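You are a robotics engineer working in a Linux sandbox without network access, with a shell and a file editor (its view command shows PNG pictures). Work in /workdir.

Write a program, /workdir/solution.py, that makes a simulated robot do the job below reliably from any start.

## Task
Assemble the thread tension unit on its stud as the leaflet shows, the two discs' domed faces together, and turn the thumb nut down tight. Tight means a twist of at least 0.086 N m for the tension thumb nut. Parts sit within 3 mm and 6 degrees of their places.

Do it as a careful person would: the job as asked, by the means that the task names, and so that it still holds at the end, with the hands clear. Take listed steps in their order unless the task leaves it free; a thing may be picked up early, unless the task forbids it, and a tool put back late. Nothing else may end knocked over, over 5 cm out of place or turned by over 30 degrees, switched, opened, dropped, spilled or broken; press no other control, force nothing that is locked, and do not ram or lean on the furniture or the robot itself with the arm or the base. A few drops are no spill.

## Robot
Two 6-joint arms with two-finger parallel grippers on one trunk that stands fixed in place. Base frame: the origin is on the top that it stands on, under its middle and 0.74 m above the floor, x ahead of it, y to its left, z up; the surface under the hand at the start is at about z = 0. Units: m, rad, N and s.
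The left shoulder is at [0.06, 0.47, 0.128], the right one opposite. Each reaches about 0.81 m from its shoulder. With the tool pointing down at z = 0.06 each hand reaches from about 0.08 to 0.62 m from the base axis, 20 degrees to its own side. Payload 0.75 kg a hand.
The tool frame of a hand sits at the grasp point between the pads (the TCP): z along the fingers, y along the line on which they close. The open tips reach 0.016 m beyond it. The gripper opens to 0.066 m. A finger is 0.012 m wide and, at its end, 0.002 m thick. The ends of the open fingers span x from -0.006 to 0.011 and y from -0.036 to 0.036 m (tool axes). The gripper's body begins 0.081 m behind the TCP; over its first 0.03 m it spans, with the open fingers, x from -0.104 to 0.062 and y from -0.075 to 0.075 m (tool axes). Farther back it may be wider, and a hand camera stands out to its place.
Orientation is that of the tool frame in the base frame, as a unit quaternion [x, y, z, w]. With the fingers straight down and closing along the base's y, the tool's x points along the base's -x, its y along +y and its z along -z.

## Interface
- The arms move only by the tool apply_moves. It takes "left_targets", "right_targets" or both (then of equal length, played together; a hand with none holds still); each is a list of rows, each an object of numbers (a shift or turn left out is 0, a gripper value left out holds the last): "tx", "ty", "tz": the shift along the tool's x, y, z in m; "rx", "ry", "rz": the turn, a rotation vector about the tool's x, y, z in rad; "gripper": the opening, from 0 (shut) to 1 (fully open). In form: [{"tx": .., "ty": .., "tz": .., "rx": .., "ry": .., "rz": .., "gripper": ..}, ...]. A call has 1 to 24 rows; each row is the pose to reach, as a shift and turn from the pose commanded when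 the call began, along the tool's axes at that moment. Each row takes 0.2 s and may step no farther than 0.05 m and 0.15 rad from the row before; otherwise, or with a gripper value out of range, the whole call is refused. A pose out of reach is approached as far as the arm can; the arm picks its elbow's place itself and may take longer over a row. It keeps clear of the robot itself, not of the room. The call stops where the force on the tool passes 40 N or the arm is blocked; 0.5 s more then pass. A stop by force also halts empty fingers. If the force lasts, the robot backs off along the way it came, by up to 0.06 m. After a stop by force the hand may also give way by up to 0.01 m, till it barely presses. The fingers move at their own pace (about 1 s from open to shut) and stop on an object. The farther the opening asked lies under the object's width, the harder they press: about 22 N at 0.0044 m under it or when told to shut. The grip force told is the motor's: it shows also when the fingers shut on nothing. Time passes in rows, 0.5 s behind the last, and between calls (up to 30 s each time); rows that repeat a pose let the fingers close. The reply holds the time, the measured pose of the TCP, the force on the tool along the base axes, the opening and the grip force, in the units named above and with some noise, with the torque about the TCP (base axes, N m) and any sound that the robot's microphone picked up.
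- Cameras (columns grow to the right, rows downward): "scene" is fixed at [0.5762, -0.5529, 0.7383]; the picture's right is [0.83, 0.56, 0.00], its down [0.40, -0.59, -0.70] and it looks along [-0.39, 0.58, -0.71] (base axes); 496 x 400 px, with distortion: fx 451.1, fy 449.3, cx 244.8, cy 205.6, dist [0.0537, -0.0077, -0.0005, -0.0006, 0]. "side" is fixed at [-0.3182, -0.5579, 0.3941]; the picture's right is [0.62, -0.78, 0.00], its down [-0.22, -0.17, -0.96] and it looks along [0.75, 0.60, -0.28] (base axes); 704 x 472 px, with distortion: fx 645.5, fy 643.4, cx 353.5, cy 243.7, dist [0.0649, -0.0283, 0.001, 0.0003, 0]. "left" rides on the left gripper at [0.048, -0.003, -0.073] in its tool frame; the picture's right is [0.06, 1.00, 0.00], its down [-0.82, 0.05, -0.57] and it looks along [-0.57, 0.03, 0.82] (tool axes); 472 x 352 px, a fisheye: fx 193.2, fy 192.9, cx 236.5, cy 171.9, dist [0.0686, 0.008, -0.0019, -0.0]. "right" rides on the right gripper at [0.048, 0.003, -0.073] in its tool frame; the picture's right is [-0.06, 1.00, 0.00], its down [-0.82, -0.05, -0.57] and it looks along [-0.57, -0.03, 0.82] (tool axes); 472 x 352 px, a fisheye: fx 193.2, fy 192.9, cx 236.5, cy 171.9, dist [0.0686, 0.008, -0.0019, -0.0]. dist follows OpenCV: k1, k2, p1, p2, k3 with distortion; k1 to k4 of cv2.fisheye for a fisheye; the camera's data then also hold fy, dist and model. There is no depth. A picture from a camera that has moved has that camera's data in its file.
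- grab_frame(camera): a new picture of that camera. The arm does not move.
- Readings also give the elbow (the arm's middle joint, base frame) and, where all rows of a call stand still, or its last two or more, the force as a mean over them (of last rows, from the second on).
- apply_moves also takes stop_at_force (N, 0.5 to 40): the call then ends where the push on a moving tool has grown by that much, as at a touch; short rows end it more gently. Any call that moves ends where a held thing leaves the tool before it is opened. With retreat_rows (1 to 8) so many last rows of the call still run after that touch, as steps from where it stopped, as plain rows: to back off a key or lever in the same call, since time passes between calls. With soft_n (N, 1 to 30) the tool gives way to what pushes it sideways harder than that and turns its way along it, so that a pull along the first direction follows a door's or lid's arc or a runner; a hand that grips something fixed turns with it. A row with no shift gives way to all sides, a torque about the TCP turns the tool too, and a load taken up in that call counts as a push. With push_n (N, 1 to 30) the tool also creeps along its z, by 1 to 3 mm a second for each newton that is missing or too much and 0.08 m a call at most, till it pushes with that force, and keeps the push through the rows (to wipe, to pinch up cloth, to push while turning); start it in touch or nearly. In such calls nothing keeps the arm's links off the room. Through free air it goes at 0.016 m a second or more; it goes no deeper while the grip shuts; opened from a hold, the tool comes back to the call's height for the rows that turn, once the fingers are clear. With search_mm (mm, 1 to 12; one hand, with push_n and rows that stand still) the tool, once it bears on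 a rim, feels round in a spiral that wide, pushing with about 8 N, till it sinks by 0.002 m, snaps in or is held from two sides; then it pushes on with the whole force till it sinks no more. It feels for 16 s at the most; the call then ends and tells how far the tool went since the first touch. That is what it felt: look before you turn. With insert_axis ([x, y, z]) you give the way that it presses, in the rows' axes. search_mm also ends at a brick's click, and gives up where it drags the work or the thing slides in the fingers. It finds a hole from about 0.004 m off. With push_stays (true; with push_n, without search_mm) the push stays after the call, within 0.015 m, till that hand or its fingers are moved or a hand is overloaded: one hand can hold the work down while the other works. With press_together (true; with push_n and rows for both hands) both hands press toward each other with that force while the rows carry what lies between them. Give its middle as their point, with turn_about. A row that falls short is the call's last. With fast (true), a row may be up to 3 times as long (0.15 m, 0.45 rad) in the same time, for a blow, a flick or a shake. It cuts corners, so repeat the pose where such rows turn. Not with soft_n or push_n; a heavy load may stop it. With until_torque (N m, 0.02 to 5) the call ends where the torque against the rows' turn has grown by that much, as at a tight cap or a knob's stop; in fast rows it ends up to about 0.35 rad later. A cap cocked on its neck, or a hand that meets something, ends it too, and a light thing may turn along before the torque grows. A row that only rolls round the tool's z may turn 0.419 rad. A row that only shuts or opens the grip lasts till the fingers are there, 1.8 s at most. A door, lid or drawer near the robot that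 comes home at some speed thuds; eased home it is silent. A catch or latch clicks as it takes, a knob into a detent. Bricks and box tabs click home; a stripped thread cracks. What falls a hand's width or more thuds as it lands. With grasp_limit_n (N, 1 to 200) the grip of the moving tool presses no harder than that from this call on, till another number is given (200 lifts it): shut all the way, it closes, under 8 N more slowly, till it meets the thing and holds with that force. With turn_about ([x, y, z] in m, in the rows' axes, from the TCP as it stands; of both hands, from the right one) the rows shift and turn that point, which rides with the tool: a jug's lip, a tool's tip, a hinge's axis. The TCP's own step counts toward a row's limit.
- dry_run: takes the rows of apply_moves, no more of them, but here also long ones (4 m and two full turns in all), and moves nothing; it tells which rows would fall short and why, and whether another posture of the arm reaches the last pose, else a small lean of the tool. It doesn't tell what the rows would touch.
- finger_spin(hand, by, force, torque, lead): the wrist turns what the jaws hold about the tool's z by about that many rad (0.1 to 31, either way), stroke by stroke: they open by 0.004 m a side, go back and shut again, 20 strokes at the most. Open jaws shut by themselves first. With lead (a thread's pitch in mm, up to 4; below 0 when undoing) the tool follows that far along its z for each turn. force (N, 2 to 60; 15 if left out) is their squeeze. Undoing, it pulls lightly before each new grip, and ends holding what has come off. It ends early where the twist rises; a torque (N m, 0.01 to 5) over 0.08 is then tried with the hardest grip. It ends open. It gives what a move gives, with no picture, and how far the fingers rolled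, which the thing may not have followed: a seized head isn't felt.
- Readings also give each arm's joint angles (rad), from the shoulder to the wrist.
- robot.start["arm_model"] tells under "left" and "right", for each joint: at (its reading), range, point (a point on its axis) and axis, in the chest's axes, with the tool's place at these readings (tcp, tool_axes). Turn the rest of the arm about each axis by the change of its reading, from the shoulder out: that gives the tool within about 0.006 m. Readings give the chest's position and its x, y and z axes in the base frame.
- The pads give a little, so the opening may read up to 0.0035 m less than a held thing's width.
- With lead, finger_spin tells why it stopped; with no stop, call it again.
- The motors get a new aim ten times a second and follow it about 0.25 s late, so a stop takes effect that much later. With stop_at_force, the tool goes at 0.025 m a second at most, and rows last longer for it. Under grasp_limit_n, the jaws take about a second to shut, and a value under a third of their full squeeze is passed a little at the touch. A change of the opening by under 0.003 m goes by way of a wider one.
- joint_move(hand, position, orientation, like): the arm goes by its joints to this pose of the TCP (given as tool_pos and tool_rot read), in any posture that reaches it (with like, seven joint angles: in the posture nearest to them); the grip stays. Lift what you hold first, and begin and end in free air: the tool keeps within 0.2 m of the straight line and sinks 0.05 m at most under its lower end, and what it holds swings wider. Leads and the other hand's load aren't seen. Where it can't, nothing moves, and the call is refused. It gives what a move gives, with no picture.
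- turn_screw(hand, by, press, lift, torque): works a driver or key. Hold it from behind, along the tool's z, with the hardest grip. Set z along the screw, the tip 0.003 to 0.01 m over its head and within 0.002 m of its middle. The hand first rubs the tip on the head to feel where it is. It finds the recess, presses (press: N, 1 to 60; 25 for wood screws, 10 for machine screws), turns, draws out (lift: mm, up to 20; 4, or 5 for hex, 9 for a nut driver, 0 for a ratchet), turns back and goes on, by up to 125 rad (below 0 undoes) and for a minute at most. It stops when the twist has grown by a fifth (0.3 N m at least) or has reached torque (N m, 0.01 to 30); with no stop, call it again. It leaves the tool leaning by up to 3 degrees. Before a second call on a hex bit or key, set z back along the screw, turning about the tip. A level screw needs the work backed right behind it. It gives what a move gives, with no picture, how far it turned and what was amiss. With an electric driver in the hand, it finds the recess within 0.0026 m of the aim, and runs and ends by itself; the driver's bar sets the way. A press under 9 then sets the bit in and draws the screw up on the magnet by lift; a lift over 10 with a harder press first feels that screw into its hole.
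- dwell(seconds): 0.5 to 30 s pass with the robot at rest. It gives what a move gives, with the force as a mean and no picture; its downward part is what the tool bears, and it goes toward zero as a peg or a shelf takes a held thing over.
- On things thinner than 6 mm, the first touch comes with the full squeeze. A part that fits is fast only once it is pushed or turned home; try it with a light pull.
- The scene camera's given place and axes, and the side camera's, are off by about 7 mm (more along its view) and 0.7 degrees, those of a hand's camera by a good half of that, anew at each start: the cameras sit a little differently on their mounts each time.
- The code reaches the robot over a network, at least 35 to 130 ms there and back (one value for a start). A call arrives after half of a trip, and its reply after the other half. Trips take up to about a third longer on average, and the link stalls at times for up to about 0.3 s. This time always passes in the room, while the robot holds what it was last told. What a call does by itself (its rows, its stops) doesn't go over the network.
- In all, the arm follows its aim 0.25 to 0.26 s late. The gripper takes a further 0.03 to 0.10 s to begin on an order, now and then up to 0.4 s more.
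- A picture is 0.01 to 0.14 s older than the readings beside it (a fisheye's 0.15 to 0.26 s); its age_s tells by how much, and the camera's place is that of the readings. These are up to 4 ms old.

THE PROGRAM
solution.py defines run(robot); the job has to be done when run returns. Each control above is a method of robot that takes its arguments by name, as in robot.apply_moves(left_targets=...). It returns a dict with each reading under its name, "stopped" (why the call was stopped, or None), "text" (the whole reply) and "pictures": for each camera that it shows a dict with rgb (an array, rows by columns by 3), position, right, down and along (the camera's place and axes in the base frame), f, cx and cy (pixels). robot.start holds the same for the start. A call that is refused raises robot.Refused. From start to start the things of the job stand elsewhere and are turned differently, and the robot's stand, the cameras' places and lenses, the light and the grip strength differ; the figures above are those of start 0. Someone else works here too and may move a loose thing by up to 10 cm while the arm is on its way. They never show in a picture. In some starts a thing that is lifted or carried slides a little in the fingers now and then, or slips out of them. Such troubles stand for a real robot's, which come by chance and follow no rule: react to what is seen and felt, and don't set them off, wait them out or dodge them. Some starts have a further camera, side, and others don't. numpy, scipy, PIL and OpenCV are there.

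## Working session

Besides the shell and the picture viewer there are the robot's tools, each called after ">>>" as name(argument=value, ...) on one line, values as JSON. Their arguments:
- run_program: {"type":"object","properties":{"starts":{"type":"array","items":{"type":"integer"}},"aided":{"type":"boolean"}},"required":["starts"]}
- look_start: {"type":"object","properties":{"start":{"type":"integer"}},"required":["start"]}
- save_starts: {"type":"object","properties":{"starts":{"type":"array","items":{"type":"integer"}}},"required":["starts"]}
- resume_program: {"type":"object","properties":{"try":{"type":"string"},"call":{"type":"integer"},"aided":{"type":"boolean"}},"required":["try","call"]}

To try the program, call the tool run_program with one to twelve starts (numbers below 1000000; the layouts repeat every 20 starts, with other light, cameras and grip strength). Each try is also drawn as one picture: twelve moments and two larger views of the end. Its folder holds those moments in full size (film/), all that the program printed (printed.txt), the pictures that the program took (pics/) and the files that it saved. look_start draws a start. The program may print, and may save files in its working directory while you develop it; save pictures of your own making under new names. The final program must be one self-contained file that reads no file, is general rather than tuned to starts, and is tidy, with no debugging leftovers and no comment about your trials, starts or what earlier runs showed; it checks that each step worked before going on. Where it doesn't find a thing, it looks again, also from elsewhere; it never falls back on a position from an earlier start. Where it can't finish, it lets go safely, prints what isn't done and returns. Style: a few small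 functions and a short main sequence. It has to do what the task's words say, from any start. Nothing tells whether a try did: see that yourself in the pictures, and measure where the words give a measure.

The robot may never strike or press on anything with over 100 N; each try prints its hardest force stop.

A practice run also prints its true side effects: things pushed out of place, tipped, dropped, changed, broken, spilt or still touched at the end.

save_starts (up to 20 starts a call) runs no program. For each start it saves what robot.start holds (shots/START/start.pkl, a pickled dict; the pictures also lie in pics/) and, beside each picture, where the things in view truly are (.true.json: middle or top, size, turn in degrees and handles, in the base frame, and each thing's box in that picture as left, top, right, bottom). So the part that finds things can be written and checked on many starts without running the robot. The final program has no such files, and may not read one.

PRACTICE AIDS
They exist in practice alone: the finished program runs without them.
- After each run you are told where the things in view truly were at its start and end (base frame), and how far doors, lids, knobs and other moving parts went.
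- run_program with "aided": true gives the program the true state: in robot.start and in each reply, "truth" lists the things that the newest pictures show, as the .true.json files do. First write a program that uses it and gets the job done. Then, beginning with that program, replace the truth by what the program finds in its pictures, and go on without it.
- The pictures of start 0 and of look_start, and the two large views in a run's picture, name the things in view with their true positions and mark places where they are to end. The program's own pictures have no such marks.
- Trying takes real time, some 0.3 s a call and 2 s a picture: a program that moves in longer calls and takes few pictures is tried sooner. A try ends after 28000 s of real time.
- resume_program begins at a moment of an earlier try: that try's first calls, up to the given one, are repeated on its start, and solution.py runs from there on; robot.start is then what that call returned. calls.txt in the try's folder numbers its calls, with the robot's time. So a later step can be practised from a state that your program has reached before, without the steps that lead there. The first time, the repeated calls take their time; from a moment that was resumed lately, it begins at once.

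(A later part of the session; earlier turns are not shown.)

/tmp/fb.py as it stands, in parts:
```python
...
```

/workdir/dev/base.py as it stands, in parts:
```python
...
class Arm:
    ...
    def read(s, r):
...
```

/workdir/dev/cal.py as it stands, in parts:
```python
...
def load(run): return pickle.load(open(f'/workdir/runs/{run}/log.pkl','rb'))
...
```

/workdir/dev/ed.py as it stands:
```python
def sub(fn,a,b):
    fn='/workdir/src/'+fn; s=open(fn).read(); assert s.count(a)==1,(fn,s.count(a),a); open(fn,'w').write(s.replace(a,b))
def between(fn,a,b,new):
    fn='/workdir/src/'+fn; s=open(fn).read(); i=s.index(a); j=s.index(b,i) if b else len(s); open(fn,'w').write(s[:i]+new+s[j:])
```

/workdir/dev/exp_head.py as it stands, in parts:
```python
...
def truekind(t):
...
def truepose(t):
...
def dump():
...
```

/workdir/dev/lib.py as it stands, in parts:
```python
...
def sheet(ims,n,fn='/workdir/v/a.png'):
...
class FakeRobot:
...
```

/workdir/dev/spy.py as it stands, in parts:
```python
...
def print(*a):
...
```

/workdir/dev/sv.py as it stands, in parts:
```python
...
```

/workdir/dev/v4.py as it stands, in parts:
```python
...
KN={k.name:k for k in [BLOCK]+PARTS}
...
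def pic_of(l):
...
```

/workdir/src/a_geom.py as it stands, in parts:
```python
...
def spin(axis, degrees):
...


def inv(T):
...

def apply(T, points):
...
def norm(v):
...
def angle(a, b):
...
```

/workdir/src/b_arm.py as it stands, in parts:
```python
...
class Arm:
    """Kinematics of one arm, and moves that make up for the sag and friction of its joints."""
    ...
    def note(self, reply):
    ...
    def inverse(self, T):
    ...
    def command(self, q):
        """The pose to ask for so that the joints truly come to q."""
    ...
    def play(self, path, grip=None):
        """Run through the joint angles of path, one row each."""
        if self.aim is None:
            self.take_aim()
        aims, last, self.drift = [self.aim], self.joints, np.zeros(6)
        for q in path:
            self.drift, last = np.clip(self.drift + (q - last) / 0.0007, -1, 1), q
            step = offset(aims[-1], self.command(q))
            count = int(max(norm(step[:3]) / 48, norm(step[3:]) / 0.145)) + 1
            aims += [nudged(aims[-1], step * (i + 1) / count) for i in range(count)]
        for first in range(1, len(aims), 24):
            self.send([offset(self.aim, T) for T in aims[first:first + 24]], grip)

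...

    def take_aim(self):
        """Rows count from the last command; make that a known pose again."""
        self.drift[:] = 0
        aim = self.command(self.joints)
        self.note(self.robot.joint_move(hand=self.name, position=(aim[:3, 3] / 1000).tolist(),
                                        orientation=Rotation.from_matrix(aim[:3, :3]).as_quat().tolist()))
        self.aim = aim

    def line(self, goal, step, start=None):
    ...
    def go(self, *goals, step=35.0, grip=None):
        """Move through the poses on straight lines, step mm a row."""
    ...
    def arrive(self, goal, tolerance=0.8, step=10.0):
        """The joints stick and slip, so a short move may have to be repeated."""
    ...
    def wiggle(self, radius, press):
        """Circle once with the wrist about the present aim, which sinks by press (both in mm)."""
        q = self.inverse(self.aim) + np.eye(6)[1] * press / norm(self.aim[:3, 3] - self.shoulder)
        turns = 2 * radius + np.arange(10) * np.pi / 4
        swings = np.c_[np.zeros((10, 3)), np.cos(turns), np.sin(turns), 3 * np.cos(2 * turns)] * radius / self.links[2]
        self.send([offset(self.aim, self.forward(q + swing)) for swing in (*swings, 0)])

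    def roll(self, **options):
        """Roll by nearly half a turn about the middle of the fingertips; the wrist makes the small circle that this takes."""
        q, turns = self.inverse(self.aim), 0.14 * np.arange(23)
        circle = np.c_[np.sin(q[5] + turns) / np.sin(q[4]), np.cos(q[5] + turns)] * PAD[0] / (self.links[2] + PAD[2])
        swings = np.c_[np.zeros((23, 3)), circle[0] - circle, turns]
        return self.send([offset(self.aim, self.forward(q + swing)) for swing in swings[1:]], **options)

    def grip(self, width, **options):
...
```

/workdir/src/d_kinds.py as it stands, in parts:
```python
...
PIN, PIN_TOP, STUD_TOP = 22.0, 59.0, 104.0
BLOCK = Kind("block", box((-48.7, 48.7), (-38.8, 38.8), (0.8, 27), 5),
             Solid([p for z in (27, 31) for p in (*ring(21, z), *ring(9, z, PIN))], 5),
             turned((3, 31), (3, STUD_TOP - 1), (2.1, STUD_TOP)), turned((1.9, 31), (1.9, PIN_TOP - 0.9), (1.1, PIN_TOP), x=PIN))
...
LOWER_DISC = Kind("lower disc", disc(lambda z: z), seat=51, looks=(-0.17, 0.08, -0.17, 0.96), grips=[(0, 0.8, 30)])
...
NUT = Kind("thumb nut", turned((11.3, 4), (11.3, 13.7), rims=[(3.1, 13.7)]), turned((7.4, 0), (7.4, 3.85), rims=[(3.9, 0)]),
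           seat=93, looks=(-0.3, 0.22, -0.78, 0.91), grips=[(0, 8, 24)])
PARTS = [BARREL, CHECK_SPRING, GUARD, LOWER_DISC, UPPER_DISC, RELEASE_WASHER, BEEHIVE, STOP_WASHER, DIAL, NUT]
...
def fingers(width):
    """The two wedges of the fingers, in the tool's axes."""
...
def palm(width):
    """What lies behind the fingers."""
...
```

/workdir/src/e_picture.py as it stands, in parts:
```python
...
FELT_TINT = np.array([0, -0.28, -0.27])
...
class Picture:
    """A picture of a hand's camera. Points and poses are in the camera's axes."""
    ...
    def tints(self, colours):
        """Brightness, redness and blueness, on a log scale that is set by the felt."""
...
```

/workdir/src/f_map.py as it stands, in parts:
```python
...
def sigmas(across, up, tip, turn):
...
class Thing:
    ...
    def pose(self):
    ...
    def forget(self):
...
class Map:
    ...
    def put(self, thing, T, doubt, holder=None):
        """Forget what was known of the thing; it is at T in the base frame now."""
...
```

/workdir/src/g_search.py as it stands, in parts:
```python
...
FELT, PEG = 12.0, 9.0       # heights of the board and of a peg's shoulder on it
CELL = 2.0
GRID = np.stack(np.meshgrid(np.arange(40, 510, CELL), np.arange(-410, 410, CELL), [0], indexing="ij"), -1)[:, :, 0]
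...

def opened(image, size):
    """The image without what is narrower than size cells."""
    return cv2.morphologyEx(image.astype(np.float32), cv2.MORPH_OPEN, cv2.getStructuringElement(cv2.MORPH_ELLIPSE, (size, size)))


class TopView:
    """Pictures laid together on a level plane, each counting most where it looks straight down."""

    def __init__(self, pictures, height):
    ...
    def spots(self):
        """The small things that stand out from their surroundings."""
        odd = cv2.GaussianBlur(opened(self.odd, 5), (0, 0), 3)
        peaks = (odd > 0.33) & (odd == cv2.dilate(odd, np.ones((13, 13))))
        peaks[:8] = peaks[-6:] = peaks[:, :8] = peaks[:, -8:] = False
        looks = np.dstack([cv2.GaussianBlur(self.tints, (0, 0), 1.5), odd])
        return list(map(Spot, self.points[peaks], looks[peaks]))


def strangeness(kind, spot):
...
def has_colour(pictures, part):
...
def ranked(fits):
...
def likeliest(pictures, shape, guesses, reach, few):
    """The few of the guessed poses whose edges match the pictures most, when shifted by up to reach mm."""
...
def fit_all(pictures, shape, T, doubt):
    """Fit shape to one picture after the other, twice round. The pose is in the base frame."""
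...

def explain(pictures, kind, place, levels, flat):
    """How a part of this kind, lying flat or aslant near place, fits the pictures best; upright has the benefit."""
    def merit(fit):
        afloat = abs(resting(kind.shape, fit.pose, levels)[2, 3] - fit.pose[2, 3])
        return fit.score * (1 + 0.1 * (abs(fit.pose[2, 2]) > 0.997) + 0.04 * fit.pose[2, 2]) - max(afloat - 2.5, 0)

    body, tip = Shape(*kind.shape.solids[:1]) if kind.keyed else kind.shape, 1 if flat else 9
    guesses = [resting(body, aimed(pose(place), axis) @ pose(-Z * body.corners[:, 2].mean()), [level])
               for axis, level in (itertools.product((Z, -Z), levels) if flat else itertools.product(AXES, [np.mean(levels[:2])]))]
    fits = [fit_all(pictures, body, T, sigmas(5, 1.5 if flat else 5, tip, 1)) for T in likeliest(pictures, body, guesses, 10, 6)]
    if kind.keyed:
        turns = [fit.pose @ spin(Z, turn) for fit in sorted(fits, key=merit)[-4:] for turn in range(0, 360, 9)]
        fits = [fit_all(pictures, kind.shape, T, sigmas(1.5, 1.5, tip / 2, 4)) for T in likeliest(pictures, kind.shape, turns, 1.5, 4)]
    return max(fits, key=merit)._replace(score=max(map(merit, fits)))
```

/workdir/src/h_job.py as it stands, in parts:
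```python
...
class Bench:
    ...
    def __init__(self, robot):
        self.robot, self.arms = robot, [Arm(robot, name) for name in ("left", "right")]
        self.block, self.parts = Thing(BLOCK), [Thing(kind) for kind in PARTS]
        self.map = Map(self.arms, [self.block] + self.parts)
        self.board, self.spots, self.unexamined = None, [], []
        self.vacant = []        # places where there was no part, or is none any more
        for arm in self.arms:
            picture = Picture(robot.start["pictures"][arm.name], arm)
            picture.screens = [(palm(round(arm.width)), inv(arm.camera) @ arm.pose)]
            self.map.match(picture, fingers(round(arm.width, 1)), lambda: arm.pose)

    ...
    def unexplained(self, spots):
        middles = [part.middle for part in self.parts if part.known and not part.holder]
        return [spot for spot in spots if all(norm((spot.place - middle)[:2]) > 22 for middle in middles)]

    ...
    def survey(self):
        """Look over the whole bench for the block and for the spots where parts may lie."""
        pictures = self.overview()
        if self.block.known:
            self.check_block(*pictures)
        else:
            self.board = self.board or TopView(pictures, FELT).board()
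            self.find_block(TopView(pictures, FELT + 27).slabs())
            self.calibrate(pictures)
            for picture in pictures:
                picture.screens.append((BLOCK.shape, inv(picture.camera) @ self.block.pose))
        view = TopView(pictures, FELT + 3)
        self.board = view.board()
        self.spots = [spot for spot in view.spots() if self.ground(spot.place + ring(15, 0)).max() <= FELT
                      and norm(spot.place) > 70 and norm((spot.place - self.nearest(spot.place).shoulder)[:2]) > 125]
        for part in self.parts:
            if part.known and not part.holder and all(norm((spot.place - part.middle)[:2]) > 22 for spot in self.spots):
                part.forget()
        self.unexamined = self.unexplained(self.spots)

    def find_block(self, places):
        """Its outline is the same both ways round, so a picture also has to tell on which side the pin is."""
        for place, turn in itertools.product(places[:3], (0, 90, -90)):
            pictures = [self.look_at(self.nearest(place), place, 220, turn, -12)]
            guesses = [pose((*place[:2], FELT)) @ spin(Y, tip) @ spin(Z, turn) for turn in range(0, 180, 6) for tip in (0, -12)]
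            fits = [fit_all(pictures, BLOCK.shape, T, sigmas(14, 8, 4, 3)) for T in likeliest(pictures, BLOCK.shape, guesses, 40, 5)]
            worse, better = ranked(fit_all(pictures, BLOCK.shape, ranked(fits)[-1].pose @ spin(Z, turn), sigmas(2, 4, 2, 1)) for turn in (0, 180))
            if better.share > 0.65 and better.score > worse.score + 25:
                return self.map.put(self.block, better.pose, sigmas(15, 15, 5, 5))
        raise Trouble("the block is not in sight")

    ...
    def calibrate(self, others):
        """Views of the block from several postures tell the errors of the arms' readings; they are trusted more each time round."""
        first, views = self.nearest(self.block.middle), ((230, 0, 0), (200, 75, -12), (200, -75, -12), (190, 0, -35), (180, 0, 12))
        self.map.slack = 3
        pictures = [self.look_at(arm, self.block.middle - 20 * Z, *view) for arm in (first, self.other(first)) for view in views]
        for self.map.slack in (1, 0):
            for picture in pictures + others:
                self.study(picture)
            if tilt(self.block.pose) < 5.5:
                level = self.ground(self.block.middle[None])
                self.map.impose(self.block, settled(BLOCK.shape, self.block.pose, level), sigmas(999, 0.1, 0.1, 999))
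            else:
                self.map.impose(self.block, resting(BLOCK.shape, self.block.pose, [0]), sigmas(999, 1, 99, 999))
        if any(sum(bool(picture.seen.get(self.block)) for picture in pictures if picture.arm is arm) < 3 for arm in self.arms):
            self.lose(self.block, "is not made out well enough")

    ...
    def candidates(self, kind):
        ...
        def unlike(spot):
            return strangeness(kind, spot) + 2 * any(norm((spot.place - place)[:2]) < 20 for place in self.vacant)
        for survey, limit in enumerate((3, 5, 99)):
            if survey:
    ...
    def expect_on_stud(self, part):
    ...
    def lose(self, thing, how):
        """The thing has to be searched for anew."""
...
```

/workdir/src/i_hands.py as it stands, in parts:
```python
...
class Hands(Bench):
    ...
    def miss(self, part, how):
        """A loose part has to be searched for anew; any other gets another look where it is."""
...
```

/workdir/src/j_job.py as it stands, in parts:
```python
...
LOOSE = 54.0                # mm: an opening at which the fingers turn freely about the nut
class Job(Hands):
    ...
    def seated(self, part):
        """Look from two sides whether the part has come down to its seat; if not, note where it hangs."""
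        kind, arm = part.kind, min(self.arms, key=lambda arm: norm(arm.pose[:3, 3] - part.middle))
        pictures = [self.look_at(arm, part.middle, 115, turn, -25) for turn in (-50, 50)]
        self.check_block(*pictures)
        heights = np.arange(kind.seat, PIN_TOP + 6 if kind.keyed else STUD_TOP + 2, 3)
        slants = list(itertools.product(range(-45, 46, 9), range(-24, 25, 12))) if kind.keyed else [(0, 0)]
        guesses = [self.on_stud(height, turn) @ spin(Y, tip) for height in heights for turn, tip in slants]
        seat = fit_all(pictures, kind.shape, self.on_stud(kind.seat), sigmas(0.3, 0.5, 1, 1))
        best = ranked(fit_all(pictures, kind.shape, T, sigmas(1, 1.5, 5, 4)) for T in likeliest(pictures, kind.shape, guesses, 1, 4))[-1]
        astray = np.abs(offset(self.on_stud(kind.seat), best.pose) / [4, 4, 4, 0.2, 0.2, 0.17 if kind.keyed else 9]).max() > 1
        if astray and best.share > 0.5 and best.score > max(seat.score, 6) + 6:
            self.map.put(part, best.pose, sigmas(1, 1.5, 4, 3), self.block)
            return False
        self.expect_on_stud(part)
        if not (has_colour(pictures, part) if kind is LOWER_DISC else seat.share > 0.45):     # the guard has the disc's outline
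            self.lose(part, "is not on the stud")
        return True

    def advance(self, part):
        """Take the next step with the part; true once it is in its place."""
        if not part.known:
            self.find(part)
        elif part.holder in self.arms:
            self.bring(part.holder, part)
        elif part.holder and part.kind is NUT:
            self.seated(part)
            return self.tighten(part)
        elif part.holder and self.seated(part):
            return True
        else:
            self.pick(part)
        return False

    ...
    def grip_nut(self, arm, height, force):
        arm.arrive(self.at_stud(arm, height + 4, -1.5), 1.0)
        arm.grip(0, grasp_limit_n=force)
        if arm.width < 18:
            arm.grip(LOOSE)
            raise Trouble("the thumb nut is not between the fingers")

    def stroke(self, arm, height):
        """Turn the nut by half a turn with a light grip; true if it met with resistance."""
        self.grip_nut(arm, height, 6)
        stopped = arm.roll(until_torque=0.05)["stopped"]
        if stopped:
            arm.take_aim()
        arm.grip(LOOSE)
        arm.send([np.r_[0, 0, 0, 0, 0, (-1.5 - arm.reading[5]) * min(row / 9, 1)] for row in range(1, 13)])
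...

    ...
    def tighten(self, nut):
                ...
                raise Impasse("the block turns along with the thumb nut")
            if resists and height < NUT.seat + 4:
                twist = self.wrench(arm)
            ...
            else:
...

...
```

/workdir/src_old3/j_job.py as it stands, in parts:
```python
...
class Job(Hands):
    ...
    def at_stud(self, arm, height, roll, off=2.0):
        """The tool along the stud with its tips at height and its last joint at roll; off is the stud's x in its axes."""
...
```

```bash
cd /workdir; cat > /tmp/e1.py <<'EOF'
exec(open('/workdir/dev/ed.py').read())
sub('b_arm.py','''        if self.aim is None:
            self.take_aim()
        aims, last, self.drift = [self.aim], self.joints, np.zeros(6)
''','''        aims, last, self.drift = [self.known_aim()], self.joints, np.zeros(6)
''')
sub('b_arm.py','''    def take_aim(self):
        """Rows count from the last command; make that a known pose again."""
        self.drift[:] = 0
        aim = self.command(self.joints)
        self.note(self.robot.joint_move(hand=self.name, position=(aim[:3, 3] / 1000).tolist(),
                                        orientation=Rotation.from_matrix(aim[:3, :3]).as_quat().tolist()))
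        self.aim = aim
''','''    def known_aim(self):
        """Rows count from the last command; if that is not known, the present pose is commanded."""
        if self.aim is None:
            self.drift[:] = 0
            aim = self.command(self.joints)
            self.note(self.robot.joint_move(hand=self.name, position=(aim[:3, 3] / 1000).tolist(),
                                            orientation=Rotation.from_matrix(aim[:3, :3]).as_quat().tolist()))
            self.aim = aim
        return self.aim
''')
sub('b_arm.py','''        q = self.inverse(self.aim) + np.eye(6)[1]''','''        q = self.inverse(self.known_aim()) + np.eye(6)[1]''')
sub('b_arm.py','''        q, turns = self.inverse(self.aim), 0.14''','''        q, turns = self.inverse(self.known_aim()), 0.14''')
sub('j_job.py','''        if stopped:
            arm.take_aim()
        arm.grip(LOOSE)''','''        arm.known_aim()
        arm.grip(LOOSE)''')
sub('j_job.py','''        arm.arrive(self.at_stud(arm, height + 4, -1.5), 1.0)
''','''        arm.arrive(self.at_stud(arm, height + 6, -1.5), 1.0)
        arm.go(arm.pose)        # takes the strain off the joints, which would else creep on while the hand rolls
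''')
sub('j_job.py','height < NUT.seat + 4','height < NUT.seat + 3')
EOF
python3 /tmp/e1.py; grep -n "take_aim" src/*.py dev/spy.py; sed -n 1,60p dev/v4.py
```

```text
exec(open('/workdir/dev/lib.py').read())
KN={k.name:k for k in [BLOCK]+PARTS}
class FakeArm:
    def __init__(s,l): s.reading=l['reading']; s.cam=l['cam']
    def camera_at(s,r): return s.cam
def pic_of(l):
    pic=Picture(l['pic'],FakeArm(l)); V=inv(l['cam']); w=round(l['w'])
    pic.screens=[(fingers(w),V@l['tool']),(palm(w),V@l['tool'])]+[(KN[m].shape,V@U) for m,(U,hh) in l['things'].items() if hh or m=='block']
    return pic
def shot_of(i,l,h=70,z=2.5,c=None,only=None,over=True):
    pic=pic_of(l); V=inv(l['cam'])
    items=[(KN[n].shape,V@T) for n,(T,hd) in l['things'].items() if (only is None or n in only) and norm((V@T)[:3,3])<400]
    if c is None: c=pic.project(apply(V@l['tool'],[8,0,18]))
    elif c=='stud': c=pic.project(apply(V@l['things']['block'][0],[5,0,60]))
    elif isinstance(c,str): c=pic.project(apply(V@l['things'][c][0],KN[c].middle))
    return draw(pic,items if over else [],c=np.array(c,float),h=h,z=z,txt=f"{i} {l['tag']}",r=11)
if __name__=='__main__':
    # run, indices, halfsize, [x], [centre kind], out
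    log=pickle.load(open(f'/workdir/runs/{sys.argv[1]}/log.pkl','rb')); sel=[]
    for a in sys.argv[2].split(','):
        b=list(map(int,a.split('-'))); sel+=range(b[0],b[-1]+1)
    h=float(sys.argv[3]); mode=sys.argv[4] if len(sys.argv)>4 else 'o'; c=sys.argv[5] if len(sys.argv)>5 and sys.argv[5]!='-' else None
    ims=[shot_of(i,log[i],h,160/h,over=m=='o',c=c) for m in mode for i in sel]
    sheet(ims,min(5,len(sel)),'/workdir/v/'+(sys.argv[6] if len(sys.argv)>6 else 'a')+'.png')
```

```bash
cd /workdir; ls runs | tr '\n' ' '; cat dev/lib.py | head -40; du -sh runs; df -h . | tail -1
```

```text
002_start6 003_start0 004_start5 005_start0 006_start0 007_start0 008_start0 008_start9 009_start0 010_start2 011_start2 012_start2 013_start2 014_start2 015_start2 016_start2 017_start2 018_start2 019_start101 019_start103 019_start105 019_start106 019_start110 019_start115 019_start117 019_start118 021_start11 021_start12 021_start5 021_start6 022_start11 022_start12 022_start2 022_start5 023_start1 023_start10 023_start15 023_start17 023_start18 023_start2 023_start3 023_start6 024_start15 025_start0 025_start1 025_start13 025_start14 025_start15 025_start17 025_start18 025_start4 025_start7 025_start8 026_start200 026_start202 026_start205 026_start206 026_start208 026_start209 026_start213 026_start216 026_start218 026_start219 027_start205 027_start206 import glob,pickle,time,json,sys
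for f in sorted(glob.glob('/workdir/src/[a-y]*.py')): exec(compile(open(f).read(),f,'exec'))
np.set_printoptions(precision=2, suppress=True, linewidth=170)
def draw(pic,items,c=None,h=44,z=4,gam=.7,txt='',r=14):
    "items: (shape,T,screens)"
    tr=[]
    for it in items:
        P,Tn=pic.edges(*it)
        if len(P): uv,n=pic.trace(it[1],P,Tn); tr.append((uv,*pic.seek(uv,n,1.5)))
    if c is None: c=pic.project(items[0][1][:3,3]+items[0][1][:3,:3]@items[0][0].corners.mean(0))
    M=np.array([[1/z,0,c[0]-h],[0,1/z,c[1]-h]])
    im=cv2.warpAffine(((pic.rgb[...,::-1]/255)**gam*255).astype(np.uint8),M,(int(2*h*z),int(2*h*z)),flags=cv2.INTER_CUBIC|cv2.WARP_INVERSE_MAP)
    for uv,d,w in tr:
        for u,dd,ww in zip(uv,d,w):
            cv2.circle(im,tuple(int(round(a*16)) for a in (u-c+h)*z),r,(0,255,255) if abs(dd)<.6 and ww>.3 else (0,0,255),-1,cv2.LINE_AA,4)
    if txt: cv2.putText(im,txt,(3,13),0,.45,(0,0,0),3); cv2.putText(im,txt,(3,13),0,.45,(255,255,255),1)
    return im
def sheet(ims,n,fn='/workdir/v/a.png'):
    ims=list(ims)
    while len(ims)%n: ims.append(np.zeros_like(ims[0]))
    cv2.imwrite(fn,np.vstack([np.hstack(ims[i:i+n]) for i in range(0,len(ims),n)]))
class FakeRobot:
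    def __init__(s,start): s.start=start
def shot(n): return pickle.load(open(f'/workdir/shots/{n}/start.pkl','rb'))
NAMES={'tension stud block':BLOCK,'spring barrel':BARREL,'check spring':CHECK_SPRING,'thread guard':GUARD,'release washer':RELEASE_WASHER,'stop washer':STOP_WASHER,'beehive spring':BEEHIVE,'numbered dial':DIAL,'tension thumb nut':NUT}
def truekind(t):
    if t['name']=='tension disc': return UPPER_DISC if t['tilt']>90 else LOWER_DISC
    return NAMES.get(t['name'])
def truepose(t):
    n=t['name']; T=pose(np.array(t['centre'])*1000)@spin(Z,t['yaw'])
    if t['tilt']>170 and n!='tension disc': T=T@spin(X,180)
    off={'check spring':-9.5,'thread guard':-7.5}.get(n,0)
    return T@pose((off,0,-t['size'][2]*500))
def errs(A): return np.r_[np.degrees(A.error[:6]),A.error[6:9],np.degrees(A.error[9:12])]
7.0G	runs
/dev/vda        252G  8.5G   73G  11% /
```

```bash
cd /workdir; cat > dev/tv2.py <<'EOF'
exec(open('/workdir/dev/v4.py').read().split("if __name__")[0])
out={}
for d in sorted(glob.glob('/workdir/runs/02[3567]_*')):
    try: log=pickle.load(open(d+'/log.pkl','rb')); start=pickle.load(open(d+'/start.pkl','rb'))
    except Exception as e: continue
    idx=[i for i,l in enumerate(log) if l['tag'].startswith(('survey','overview'))]
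    for k in range(0,min(len(idx)-13,14*4),14):
        ii=idx[k:k+14]; later=[i for i in range(ii[-1]+1,len(log)) if 'calibrate' not in log[i]['tag'] and 'find_block' not in log[i]['tag']]
        if not later: continue
        arms={n:Arm(FakeRobot(start),n) for n in ('left','right')}
        for n,a in arms.items(): a.error=[l for l in log[:later[0]+1] if l['arm']==n][-1]['error'].copy(); a.error[12:]=0
        P=[]; truth={}
        for i in ii:
            l=log[i]; a=arms[l['arm']]; a.reading=l['reading']; p=Picture(l['pic'],a); V=inv(p.camera); w=round(l['w'])
            B=log[later[0]]['things'].get('block')
            p.screens=[(fingers(w),V@a.pose),(palm(w),V@a.pose)]+[(KN[m].shape,V@U) for m,(U,hh) in l['things'].items() if hh]+([(BLOCK.shape,V@B[0])] if B else [])
            P.append(p)
            for t in l['truth'] or []:
                if truekind(t): truth[truekind(t).name]=t
        v=TopView(P,FELT+3)
        out[d.split('/')[-1],k//14]=(v.tints.astype(np.float32),v.odd.astype(np.float32),v.seen,truth)
pickle.dump(out,open('/workdir/dev/tops.pkl','wb')); print(list(out))
EOF
time python3 dev/tv2.py
```

```text
[('023_start1', 0), ('023_start10', 0), ('023_start10', 1), ('023_start10', 2), ('023_start15', 0), ('023_start15', 1), ('023_start15', 2), ('023_start15', 3), ('023_start17', 0), ('023_start17', 1), ('023_start17', 2), ('023_start17', 3), ('023_start18', 0), ('023_start18', 1), ('023_start18', 2), ('023_start2', 0), ('023_start3', 0), ('023_start3', 1), ('023_start6', 0), ('025_start0', 0), ('025_start0', 1), ('025_start0', 2), ('025_start1', 0), ('025_start13', 0), ('025_start13', 1), ('025_start14', 0), ('025_start14', 1), ('025_start15', 0), ('025_start15', 1), ('025_start15', 2), ('025_start15', 3), ('025_start17', 0), ('025_start17',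 1), ('025_start17', 2), ('025_start17', 3), ('025_start18', 0), ('025_start18', 1), ('025_start18', 2), ('025_start18', 3), ('025_start4', 0), ('025_start4', 1), ('025_start7', 0), ('025_start7', 1), ('025_start8', 0), ('026_start200', 0), ('026_start200', 1), ('026_start200', 2), ('026_start200', 3), ('026_start202', 0), ('026_start202', 1), ('026_start202', 2), ('026_start202', 3), ('026_start205', 0), ('026_start206', 0), ('026_start208', 0), ('026_start208', 1), ('026_start208', 2), ('026_start208', 3), ('026_start209', 0), ('026_start213', 0), ('026_start213', 1), ('026_start213', 2), ('026_start213', 3), ('026_start216', 0), ('026_start218', 0), ('026_start219', 0)]
real	2m13.283s
user	1m59.685s
sys	0m6.934s
```

```bash
cd /workdir; cat > dev/tv3.py <<'EOF'
exec(open('/workdir/dev/lib.py').read())
T=pickle.load(open('/workdir/dev/tops.pkl','rb'))
def closed(image,size): return cv2.morphologyEx(image.astype(np.float32), cv2.MORPH_CLOSE, cv2.getStructuringElement(cv2.MORPH_ELLIPSE, (size, size)))
def spots(v,f,thr):
    odd = cv2.GaussianBlur(f(v.odd), (0, 0), 3)
    peaks = (odd > thr) & (odd == cv2.dilate(odd, np.ones((13, 13))))
    peaks[:8] = peaks[-6:] = peaks[:, :8] = peaks[:, -8:] = False
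    looks = np.dstack([cv2.GaussianBlur(v.tints, (0, 0), 1.5), odd])
    return list(map(Spot, v.points[peaks], looks[peaks]))
V={'cur':(lambda o:opened(o,5),.33),'c5o5':(lambda o:opened(closed(o,5),5),.33),'c7o5':(lambda o:opened(closed(o,7),5),.33),'c7o7':(lambda o:opened(closed(o,7),7),.33),'raw':(lambda o:o.astype(np.float32),.3)}
for name,(f,thr) in V.items():
    n=[];miss=[];tot=0;big=[]
    for key,(tints,odd,seen,truth) in T.items():
        v=TopView.__new__(TopView); v.tints,v.odd,v.seen,v.points=tints,odd,seen,GRID+Z*(FELT+3)
        board=v.board(); (_, right, _), (far, left, _) = board.corners.min(0), board.corners.max(0)
        S=[s for s in spots(v,f,thr) if s.place[0]+15<far and right<s.place[1]-15 and s.place[1]+15<left and norm(s.place)>70 and min(norm(s.place[:2]-[60,y]) for y in (470,-470))>125]
        n.append(len(S)); b=np.array(truth['block']['centre'])*1000
        for k,t in truth.items():
            c=np.array(t['centre'])*1000
            if k=='block' or norm((c-b)[:2])<45: continue
            tot+=1; d=[norm((s.place-c)[:2]) for s in S]
            if min(d)>16: miss.append((key[0][4:],key[1],k[:6],c.round().tolist()))
            elif key[1] and k=='check spring' and c[2]<20: big.append((key[0][4:],key[1],round(min(d)),S[np.argmin(d)].looks.round(2).tolist()))
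    print(name,'spots',np.mean(n).round(1),max(n),'missed',len(miss),'of',tot,miss[:8]); print('   ',big[:6])
EOF
python3 dev/tv3.py
```

```text
cur spots 11.8 15 missed 27 of 487 [('start18', 0, 'stop w', [265.0, -300.0, 23.0]), ('start2', 0, 'check ', [274.0, 205.0, 25.0]), ('start0', 0, 'stop w', [265.0, -300.0, 23.0]), ('start0', 1, 'stop w', [265.0, -300.0, 23.0]), ('start1', 0, 'stop w', [265.0, -300.0, 23.0]), ('start14', 0, 'stop w', [265.0, -300.0, 23.0]), ('start18', 0, 'stop w', [265.0, -300.0, 23.0]), ('start200', 1, 'check ', [257.0, 13.0, 16.0])]
    []
c5o5 spots 11.9 18 missed 16 of 487 [('start2', 0, 'check ', [274.0, 205.0, 25.0]), ('start0', 0, 'stop w', [265.0, -300.0, 23.0]), ('start14', 0, 'stop w', [265.0, -300.0, 23.0]), ('start18', 0, 'stop w', [265.0, -300.0, 23.0]), ('start202', 0, 'spring', [420.0, 147.0, 21.0]), ('start202', 0, 'check ', [274.0, 205.0, 25.0]), ('start202', 0, 'thread', [237.0, 355.0, 19.0]), ('start202', 0, 'lower ', [355.0, 140.0, 23.0])]
    [('start200', 1, 9, [-0.23999999463558197, -0.15000000596046448, -0.17000000178813934, 0.5699999928474426]), ('start200', 2, 11, [-0.28999999165534973, -0.14000000059604645, -0.17000000178813934, 0.5899999737739563]), ('start200', 3, 11, [-0.23999999463558197, -0.15000000596046448, -0.17000000178813934, 0.5600000023841858]), ('start213', 2, 11, [-0.3400000035762787, -0.12999999523162842, -0.17000000178813934, 0.6499999761581421]), ('start213', 3, 11, [-0.3700000047683716, -0.12999999523162842, -0.1599999964237213, 0.6299999952316284])]
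c7o5 spots 11.8 18 missed 15 of 487 [('start2', 0, 'check ', [274.0, 205.0, 25.0]), ('start0', 0, 'stop w', [265.0, -300.0, 23.0]), ('start14', 0, 'stop w', [265.0, -300.0, 23.0]), ('start202', 0, 'spring', [420.0, 147.0, 21.0]), ('start202', 0, 'check ', [274.0, 205.0, 25.0]), ('start202', 0, 'thread', [237.0, 355.0, 19.0]), ('start202', 0, 'lower ', [355.0, 140.0, 23.0]), ('start202', 0, 'upper ', [355.0, 220.0, 23.0])]
    [('start200', 1, 9, [-0.23999999463558197, -0.15000000596046448, -0.17000000178813934, 0.5799999833106995]), ('start200', 2, 11, [-0.28999999165534973, -0.14000000059604645, -0.17000000178813934, 0.5899999737739563]), ('start200', 3, 11, [-0.23999999463558197, -0.15000000596046448, -0.17000000178813934, 0.5699999928474426]), ('start213', 2, 11, [-0.3400000035762787, -0.12999999523162842, -0.17000000178813934, 0.6499999761581421]), ('start213', 3, 11, [-0.3700000047683716, -0.12999999523162842, -0.1599999964237213, 0.6399999856948853])]
c7o7 spots 10.4 14 missed 40 of 487 [('start10', 1, 'stop w', [265.0, -300.0, 23.0]), ('start17', 1, 'stop w', [265.0, -300.0, 23.0]), ('start18', 0, 'stop w', [265.0, -300.0, 23.0]), ('start18', 1, 'stop w', [265.0, -300.0, 23.0]), ('start2', 0, 'check ', [274.0, 205.0, 25.0]), ('start0', 0, 'stop w', [265.0, -300.0, 23.0]), ('start0', 1, 'stop w', [265.0, -300.0, 23.0]), ('start0', 2, 'stop w', [265.0, -300.0, 23.0])]
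    [('start200', 1, 9, [-0.23999999463558197, -0.15000000596046448, -0.17000000178813934, 0.5299999713897705]), ('start200', 2, 11, [-0.28999999165534973, -0.14000000059604645, -0.17000000178813934, 0.47999998927116394]), ('start200', 3, 11, [-0.23999999463558197, -0.15000000596046448, -0.17000000178813934, 0.5099999904632568]), ('start213', 2, 11, [-0.3400000035762787, -0.12999999523162842, -0.17000000178813934, 0.5699999928474426]), ('start213', 3, 11, [-0.3700000047683716, -0.12999999523162842, -0.1599999964237213, 0.5899999737739563])]
raw spots 12.5 18 missed 14 of 487 [('start2', 0, 'check ', [274.0, 205.0, 25.0]), ('start14', 0, 'stop w', [265.0, -300.0, 23.0]), ('start202', 0, 'spring', [420.0, 147.0, 21.0]), ('start202', 0, 'check ', [274.0, 205.0, 25.0]), ('start202', 0, 'thread', [237.0, 355.0, 19.0]), ('start202', 0, 'lower ', [355.0, 140.0, 23.0]), ('start202', 0, 'upper ', [355.0, 220.0, 23.0]), ('start202', 0, 'releas', [265.0, -145.0, 23.0])]
    [('start200', 1, 11, [-0.25999999046325684, -0.15000000596046448, -0.17000000178813934, 0.5199999809265137]), ('start200', 2, 11, [-0.28999999165534973, -0.14000000059604645, -0.17000000178813934, 0.550000011920929]), ('start200', 3, 11, [-0.23999999463558197, -0.15000000596046448, -0.17000000178813934, 0.5099999904632568]), ('start213', 2, 11, [-0.3400000035762787, -0.12999999523162842, -0.17000000178813934, 0.5699999928474426]), ('start213', 3, 11, [-0.3700000047683716, -0.12999999523162842, -0.1599999964237213, 0.5899999737739563])]
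```

```bash
cd /workdir; cat > dev/tv4.py <<'EOF'
exec(open('/workdir/dev/tv3.py').read().split("V={")[0])
f=lambda o:opened(closed(o,5),5)
L={}
ims=[]
for key,(tints,odd,seen,truth) in T.items():
    if key==('026_start202',0): continue
    v=TopView.__new__(TopView); v.tints,v.odd,v.seen,v.points=tints,odd,seen,GRID+Z*(FELT+3)
    S=spots(v,f,.15); b=np.array(truth['block']['centre'])*1000
    for k,t in truth.items():
        c=np.array(t['centre'])*1000
        if k=='block' or norm((c-b)[:2])<45: continue
        d=[norm((s.place-c)[:2]) for s in S]; s=S[np.argmin(d)]
        if c[2]>18.5: L.setdefault(k,[]).append(s.looks)
        if min(d)>16 or s.looks[3]<.4:
            print(key,k,c.round(),round(min(d)),s.looks.round(2))
            i,j=int((c[0]-40)/CELL),int((c[1]+410)/CELL); sl=np.s_[i-20:i+20,j-20:j+20]
            ims.append(cv2.resize(np.hstack([np.clip(128+np.array([100,300,300])*(tints[sl]-FELT_TINT),0,255).astype(np.uint8),cv2.cvtColor((odd[sl]*255).astype(np.uint8),cv2.COLOR_GRAY2BGR)]),(320,160),interpolation=0))
for k,l in L.items(): print(k,np.median(l,0).round(2),np.std(l,0).round(2),KN[k].looks if 'KN' in dir() else [p.looks for p in PARTS if p.name==k])
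sheet(ims[:12],4)
for thr in (.33,.3,.27,.24):
    n=[]
    for key,(tints,odd,seen,truth) in T.items():
        v=TopView.__new__(TopView); v.tints,v.odd,v.seen,v.points=tints,odd,seen,GRID+Z*(FELT+3)
        board=v.board(); (_, right, _), (far, left, _) = board.corners.min(0), board.corners.max(0)
        n.append(len([s for s in spots(v,f,thr) if s.place[0]+15<far and right<s.place[1]-15 and s.place[1]+15<left and norm(s.place)>70 and min(norm(s.place[:2]-[60,y]) for y in (470,-470))>125]))
    print(thr,np.mean(n),max(n))
EOF
python3 dev/tv4.py
```

```text
('023_start18', 0) stop washer [ 265. -300.   23.] 5 [-0.79 -0.07 -0.26  0.33]
('023_start2', 0) check spring [274. 205.  25.] 18 [ 0.    0.09 -0.26  0.71]
('025_start0', 0) stop washer [ 265. -300.   23.] 4 [-1.02 -0.08 -0.2   0.3 ]
('025_start0', 1) stop washer [ 265. -300.   23.] 1 [-0.97  0.   -0.19  0.37]
('025_start0', 2) stop washer [ 265. -300.   23.] 1 [-0.96  0.01 -0.2   0.37]
('025_start1', 0) stop washer [ 265. -300.   23.] 4 [-1.04 -0.07 -0.2   0.38]
('025_start13', 0) stop washer [ 265. -300.   23.] 3 [-1.06  0.05 -0.23  0.38]
('025_start14', 0) stop washer [ 265. -300.   23.] 9 [-0.79 -0.13 -0.23  0.29]
('025_start14', 1) stop washer [ 265. -300.   23.] 1 [-0.99  0.03 -0.2   0.37]
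('025_start18', 0) stop washer [ 265. -300.   23.] 5 [-0.77 -0.04 -0.27  0.32]
('026_start202', 1) check spring [274. 205.  25.] 18 [ 0.03  0.08 -0.24  0.72]
('026_start202', 2) check spring [274. 205.  25.] 18 [ 0.12  0.1  -0.26  0.71]
('026_start205', 0) stop washer [ 265. -300.   23.] 4 [-0.99 -0.12 -0.23  0.34]
('026_start213', 0) stop washer [ 265. -300.   23.] 3 [-0.91  0.06 -0.24  0.39]
('026_start216', 0) stop washer [ 265. -300.   23.] 2 [-0.96 -0.07 -0.24  0.36]
('026_start218', 0) stop washer [ 265. -300.   23.] 5 [-0.87 -0.04 -0.26  0.38]
spring barrel [-0.95  0.04 -0.16  0.89] [0.2  0.02 0.03 0.03] [(-1.0, 0.06, -0.18, 0.89)]
check spring [ 0.08  0.09 -0.26  0.72] [0.05 0.02 0.01 0.02] [(0.06, 0.08, -0.24, 0.72)]
lower disc [-0.02  0.09 -0.18  0.96] [0.05 0.01 0.02 0.01] [(-0.17, 0.08, -0.17, 0.96)]
upper disc [-0.27  0.08 -0.17  0.95] [0.03 0.01 0.01 0.01] [(-0.17, 0.08, -0.17, 0.96)]
release washer [-0.24  0.34 -0.48  0.89] [0.07 0.02 0.03 0.05] [(-0.25, 0.34, -0.48, 0.9)]
beehive spring [-0.73 -0.24  0.09  0.69] [0.17 0.04 0.04 0.05] [(-0.55, -0.11, 0.08, 0.63)]
stop washer [-0.98  0.05 -0.23  0.47] [0.08 0.05 0.02 0.07] [(-1.0, 0.05, -0.22, 0.52)]
thumb nut [-0.32  0.19 -0.75  0.89] [0.18 0.03 0.08 0.06] [(-0.3, 0.22, -0.78, 0.91)]
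thread guard [-0.09  0.06 -0.5   0.98] [0.06 0.05 0.08 0.03] [(-0.05, 0.17, -0.58, 0.87)]
0.33 11.924242424242424 18
0.3 12.015151515151516 19
0.27 12.090909090909092 20
0.24 12.545454545454545 20
```

View /workdir/v/a.png

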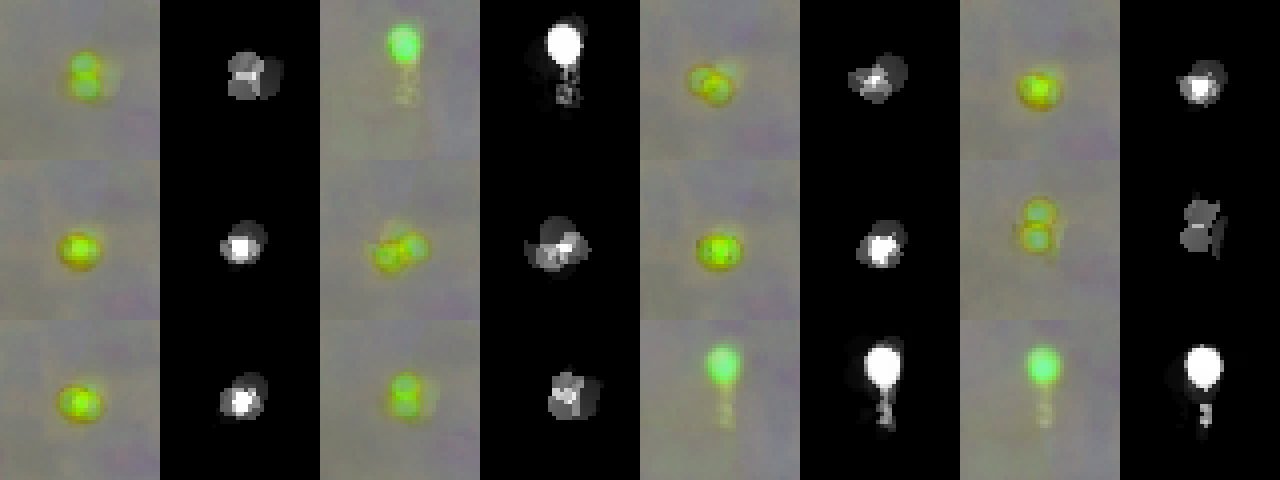

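```bash
cd /workdir; cat dev/fb.py | head -30; echo ----; cat dev/fb3.py | head -30
```

```text
exec(open('/workdir/dev/v4.py').read().split("if __name__")[0])
for run in sys.argv[1:]:
    log=pickle.load(open(f'/workdir/runs/{run}/log.pkl','rb'))
    for i,l in enumerate(log):
        if l['tag'].startswith('find_block'):
            t=[t for t in l['truth'] if truekind(t) is BLOCK]
            if not t: print(run,i,'block not in view',l['tool'][:3,3].round()); continue
            T=truepose(t[0]); p=pic_of(dict(l,things={}))
            f0=fit_all([p],BLOCK.shape,T,sigmas(14,8,4,3))
            f=[fit_all([p],BLOCK.shape,f0.pose@spin(Z,u),sigmas(2,4,2,1)) for u in (0,180)]
            print(run,i,l['tool'][:3,3].round(),[f'{a.score:.0f} {a.share:.2f}' for a in f])
----
exec(open('/workdir/dev/v4.py').read().split("if __name__")[0])
ims=[]
for run,sel in (('025_start17',[14,222,223,224,245]),('025_start15',[14,209,210,212,213]),('025_start18',[14,180,181,182,204])):
    log=pickle.load(open(f'/workdir/runs/{run}/log.pkl','rb'))
    for i in sel:
        l=log[i]; t=[t for t in l['truth'] if truekind(t) is BLOCK]; T=truepose(t[0]); p=pic_of(dict(l,things={}))
        ims.append(draw(p,[(BLOCK.shape,inv(l['cam'])@T)],h=80,z=2,txt=f'{run} {i}',r=10))
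sheet(ims,5)
```

```bash
cd /workdir; cat > dev/fb4.py <<'EOF'
exec(open('/workdir/dev/v4.py').read().split("if __name__")[0])
for d in sorted(glob.glob('/workdir/runs/02[367]_*')+glob.glob('/workdir/runs/025_*')):
    log=pickle.load(open(d+'/log.pkl','rb')); o=[]
    for i,l in enumerate(log[:60]):
        if l['tag'].startswith('find_block'):
            t=[t for t in l['truth'] if truekind(t) is BLOCK]
            if not t: continue
            T=truepose(t[0]); p=pic_of(dict(l,things={}))
            if norm(l['tool'][:2,3]-T[:2,3])>130: o.append('far'); continue
            guesses = [pose((*T[:2,3], FELT)) @ spin(Y, tip) @ spin(Z, turn) for turn in range(0, 180, 6) for tip in (0, -12)]
            f0 = ranked([fit_all([p], BLOCK.shape, G, sigmas(14, 8, 4, 3)) for G in likeliest([p], BLOCK.shape, guesses, 40, 5)])[-1]
            f=[fit_all([p],BLOCK.shape,f0.pose@spin(Z,u),sigmas(2,4,2,1)) for u in (0,180)]
            f.sort(key=lambda a:-a.pose[:3,0]@T[:3,0])
            o.append(f'{f[0].share:.2f} {f[0].score:.0f} {f[0].score-f[1].score:+.0f} a{angle(f[0].pose[:3,0],T[:3,0]):.0f};')
    print(d[14:].replace('start',''),*o)
EOF
time python3 dev/fb4.py
```

```text
023_1 0.92 357 +74 a2;
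023_10 0.90 344 +74 a2;
023_15 0.92 342 +110 a2;
023_17 0.94 377 +96 a1;
023_18 0.82 264 +31 a5;
023_2 0.84 278 +47 a6;
023_3 0.87 307 +74 a2; 0.91 377 +82 a3;
023_6 0.81 254 +73 a5;
025_0 0.89 318 +68 a3;
025_1 0.92 358 +74 a2;
025_13 0.88 310 +72 a3;
025_14 0.80 244 +5 a5;
025_15 0.91 338 +111 a2;
025_17 0.94 377 +71 a1;
025_18 0.82 267 +28 a5;
025_4 0.91 305 +63 a4;
025_7 0.86 296 +131 a3;
025_8 0.91 356 +71 a4;
026_200 0.84 269 +72 a2; 0.84 304 +71 a2;
026_202 0.76 212 +49 a9; 0.66 162 -13 a4; 0.63 143 +25 a4; far far far far far far 0.85 291 +71 a4;
026_205 0.77 222 +42 a7;
026_206 0.81 259 +80 a5;
026_208 0.95 387 +79 a3;
026_209 0.84 312 +77 a0;
026_213 0.80 246 +41 a3;
026_216 0.90 349 +79 a4;
026_218 0.86 284 +61 a6;
026_219 0.87 305 +96 a1;Traceback (most recent call last):
  File "/workdir/dev/fb4.py", line 3, in <module>
    log=pickle.load(open(d+'/log.pkl','rb')); o=[]
                    ~~~~^^^^^^^^^^^^^^^^^^^
FileNotFoundError: [Errno 2] No such file or directory: '/workdir/runs/027_start205/log.pkl'

real	2m30.124s
user	2m24.875s
sys	0m3.994s
```

```bash
cd /workdir; cat > /tmp/e2.py <<'EOF'
exec(open('/workdir/dev/ed.py').read())
sub('g_search.py','''def opened(image, size):
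    """The image without what is narrower than size cells."""
    return cv2.morphologyEx(image.astype(np.float32), cv2.MORPH_OPEN, cv2.getStructuringElement(cv2.MORPH_ELLIPSE, (size, size)))
''','''def opened(image, size):
    """The image without what is narrower than size cells."""
    return cv2.morphologyEx(image.astype(np.float32), cv2.MORPH_OPEN, cv2.getStructuringElement(cv2.MORPH_ELLIPSE, (size, size)))


def near(place, places, distance):
    return any(norm((place - other)[:2]) < distance for other in places)
''')
sub('g_search.py','''        odd = cv2.GaussianBlur(opened(self.odd, 5), (0, 0), 3)
        peaks = (odd > 0.33)''','''        filled = -opened(-self.odd, 5)
        odd = cv2.GaussianBlur(opened(filled, 5), (0, 0), 3)
        peaks = (odd > 0.27)''')
sub('g_search.py','''def explain(pictures''','''def right_way_round(pictures, T):
    """The block's outline is the same both ways round; only the pin tells them apart."""
    return ranked(fit_all(pictures, BLOCK.shape, T @ spin(Z, turn), sigmas(2, 4, 2, 1)) for turn in (0, 180))[-1]


def explain(pictures''')
sub('h_job.py','''        """Its outline is the same both ways round, so a picture also has to tell on which side the pin is."""
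''','')
sub('h_job.py','''            worse, better = ranked(fit_all(pictures, BLOCK.shape, ranked(fits)[-1].pose @ spin(Z, turn), sigmas(2, 4, 2, 1)) for turn in (0, 180))
            if better.share > 0.65 and better.score > worse.score + 25:
                return self.map.put(self.block, better.pose, sigmas(15, 15, 5, 5))
''','''            best = right_way_round(pictures, ranked(fits)[-1].pose)
            if best.share > 0.65:
                return self.map.put(self.block, best.pose, sigmas(15, 15, 5, 5))
''')
sub('h_job.py','''        for self.map.slack in (1, 0):
''','''        if right_way_round(pictures, self.block.pose).pose[:3, 0] @ self.block.pose[:3, 0] < 0:
            self.map.put(self.block, self.block.pose @ spin(Z, 180), sigmas(5, 5, 2, 2))
        for self.map.slack in (1, 0):
''')
sub('h_job.py','''        self.vacant = []        # places where there was no part, or is none any more
''','''        self.usual = []         # the places of the spots that were there from the first
        self.vacant = []        # places where there was no part, or is none any more
''')
sub('h_job.py','''if all(norm((spot.place - middle)[:2]) > 22 for middle in middles)]''','''if not near(spot.place, middles, 22)]''')
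sub('h_job.py','''        for part in self.parts:
            if part.known and not part.holder and all(norm((spot.place - part.middle)[:2]) > 22 for spot in self.spots):
                part.forget()
        self.unexamined = self.unexplained(self.spots)
''','''        places = [spot.place for spot in self.spots]
        for part in self.parts:
            if part.known and not part.holder and not near(part.middle, places, 22):
                part.forget()
        self.usual, self.unexamined = self.usual or places, self.unexplained(self.spots)
''')
sub('h_job.py','''            return strangeness(kind, spot) + 2 * any(norm((spot.place - place)[:2]) < 20 for place in self.vacant)
''','''            return strangeness(kind, spot) + 2 * near(spot.place, self.vacant, 20) - 2 * (not near(spot.place, self.usual, 15))
''')
EOF
python3 /tmp/e2.py; grep -n "near" src/*.py | grep -v "nearest\|near(" | head -20
```

```text
src/b_arm.py:197:        """Roll by nearly half a turn about the middle of the fingertips; the wrist makes the small circle that this takes."""
src/c_shape.py:33:        near, far = (p @ self.planes[:, :3].T + self.planes[:, 3] - margin for p in (points, eye))
src/c_shape.py:34:        cross = near / (near - far + 1e-12)
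src/c_shape.py:35:        enter = np.where(near > 0, np.where(far < 0, cross, 2), 0).max(1)
src/c_shape.py:36:        leave = np.where(far > 0, np.where(near < 0, cross, -1), 1).min(1)
src/g_search.py:81:    """As resting, and laid flat if it is nearly so."""
src/g_search.py:119:    """How a part of this kind, lying flat or aslant near place, fits the pictures best; upright has the benefit."""
src/h_job.py:72:        """The heights at which a part may stand near place: on the block, or on the bench, the felt or a peg."""
src/h_job.py:107:        """Learn from the loose things near the camera that the picture shows where they are expected."""
src/h_job.py:163:        """Find the block, which has been pushed, near one of the places: it still stands and points about as it did."""
src/i_hands.py:112:        """From nearby, put the fingers around the part, shut them and see that they hold it."""
src/j_job.py:5:DRAW = 44.0                 # mm by which the block may be drawn nearer
src/j_job.py:13:    drawn = False       # whether the block has been pulled nearer
```

```bash
cd /workdir; sed -i 's/\bnear(/among(/g' src/g_search.py src/h_job.py; cat > /tmp/e3.py <<'EOF'
exec(open('/workdir/dev/ed.py').read())
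between('j_job.py','''        if astray and best.share > 0.5''','''    def advance''','''        if not (astray and best.share > 0.5 and best.score > max(seat.score, 6) + 6):
            self.expect_on_stud(part)
            if has_colour(pictures, part) if kind is LOWER_DISC else seat.share > 0.45:     # the guard has the disc's outline
                return True
            tip = apply(self.block.pose, STUD_TOP * Z)
            best = explain(pictures, kind, tip, [tip[2] - 8], flat=False)
            if best.share < 0.6:
                self.lose(part, "is not on the stud")
        self.map.put(part, best.pose, sigmas(1, 1.5, 4, 3), self.block)
        return False

''')
EOF
python3 /tmp/e3.py; for d in runs/02[1-6]_*; do [ -f $d/trace.txt ] && grep -q DROPPED $d/trace.txt || { n=$(grep -c "slipped out" $d/trace.txt 2>/dev/null); [ "$n" != 0 ] && { echo -n "$d: "; grep -B2 "slipped out" $d/trace.txt | cut -c1-110 | head -3 | tr '\n' '|'; echo; }; }; done 2>/dev/null | cut -c1-330
```

```text
runs/022_start11:   88    STOP stopped in row 7 (left hand): the held thing left the tool; the commanded pose is now the measure|  88 !! Trying again: the left arm was stopped: stopped in row 7 (left hand): the held thing left the tool; th|  89 !! Trying again: the spring barrel has slipped out of the fingers.|
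runs/023_start10:  411    STOP stopped in row 11 (right hand): the held thing left the tool; the commanded pose is now the measu| 411 !! Trying again: the right arm was stopped: stopped in row 11 (right hand): the held thing left the tool;| 413 !! Trying again: the beehive spring has slipped out of the fingers.|
runs/024_start15: 
runs/025_start13:  564    STOP stopped in row 9 (right hand): the held thing left the tool; the commanded pose is now the measur| 564 !! Trying again: the right arm was stopped: stopped in row 9 (right hand): the held thing left the tool; | 566 !! Trying again: the thumb nut has slipped out of the fingers.|
runs/025_start4:  422    STOP stopped in row 20 (right hand): the held thing left the tool; the commanded pose is now the measu| 422 !! Trying again: the right arm was stopped: stopped in row 20 (right hand): the held thing left the tool;| 424 !! Trying again: the beehive spring has slipped out of the fingers.|
```

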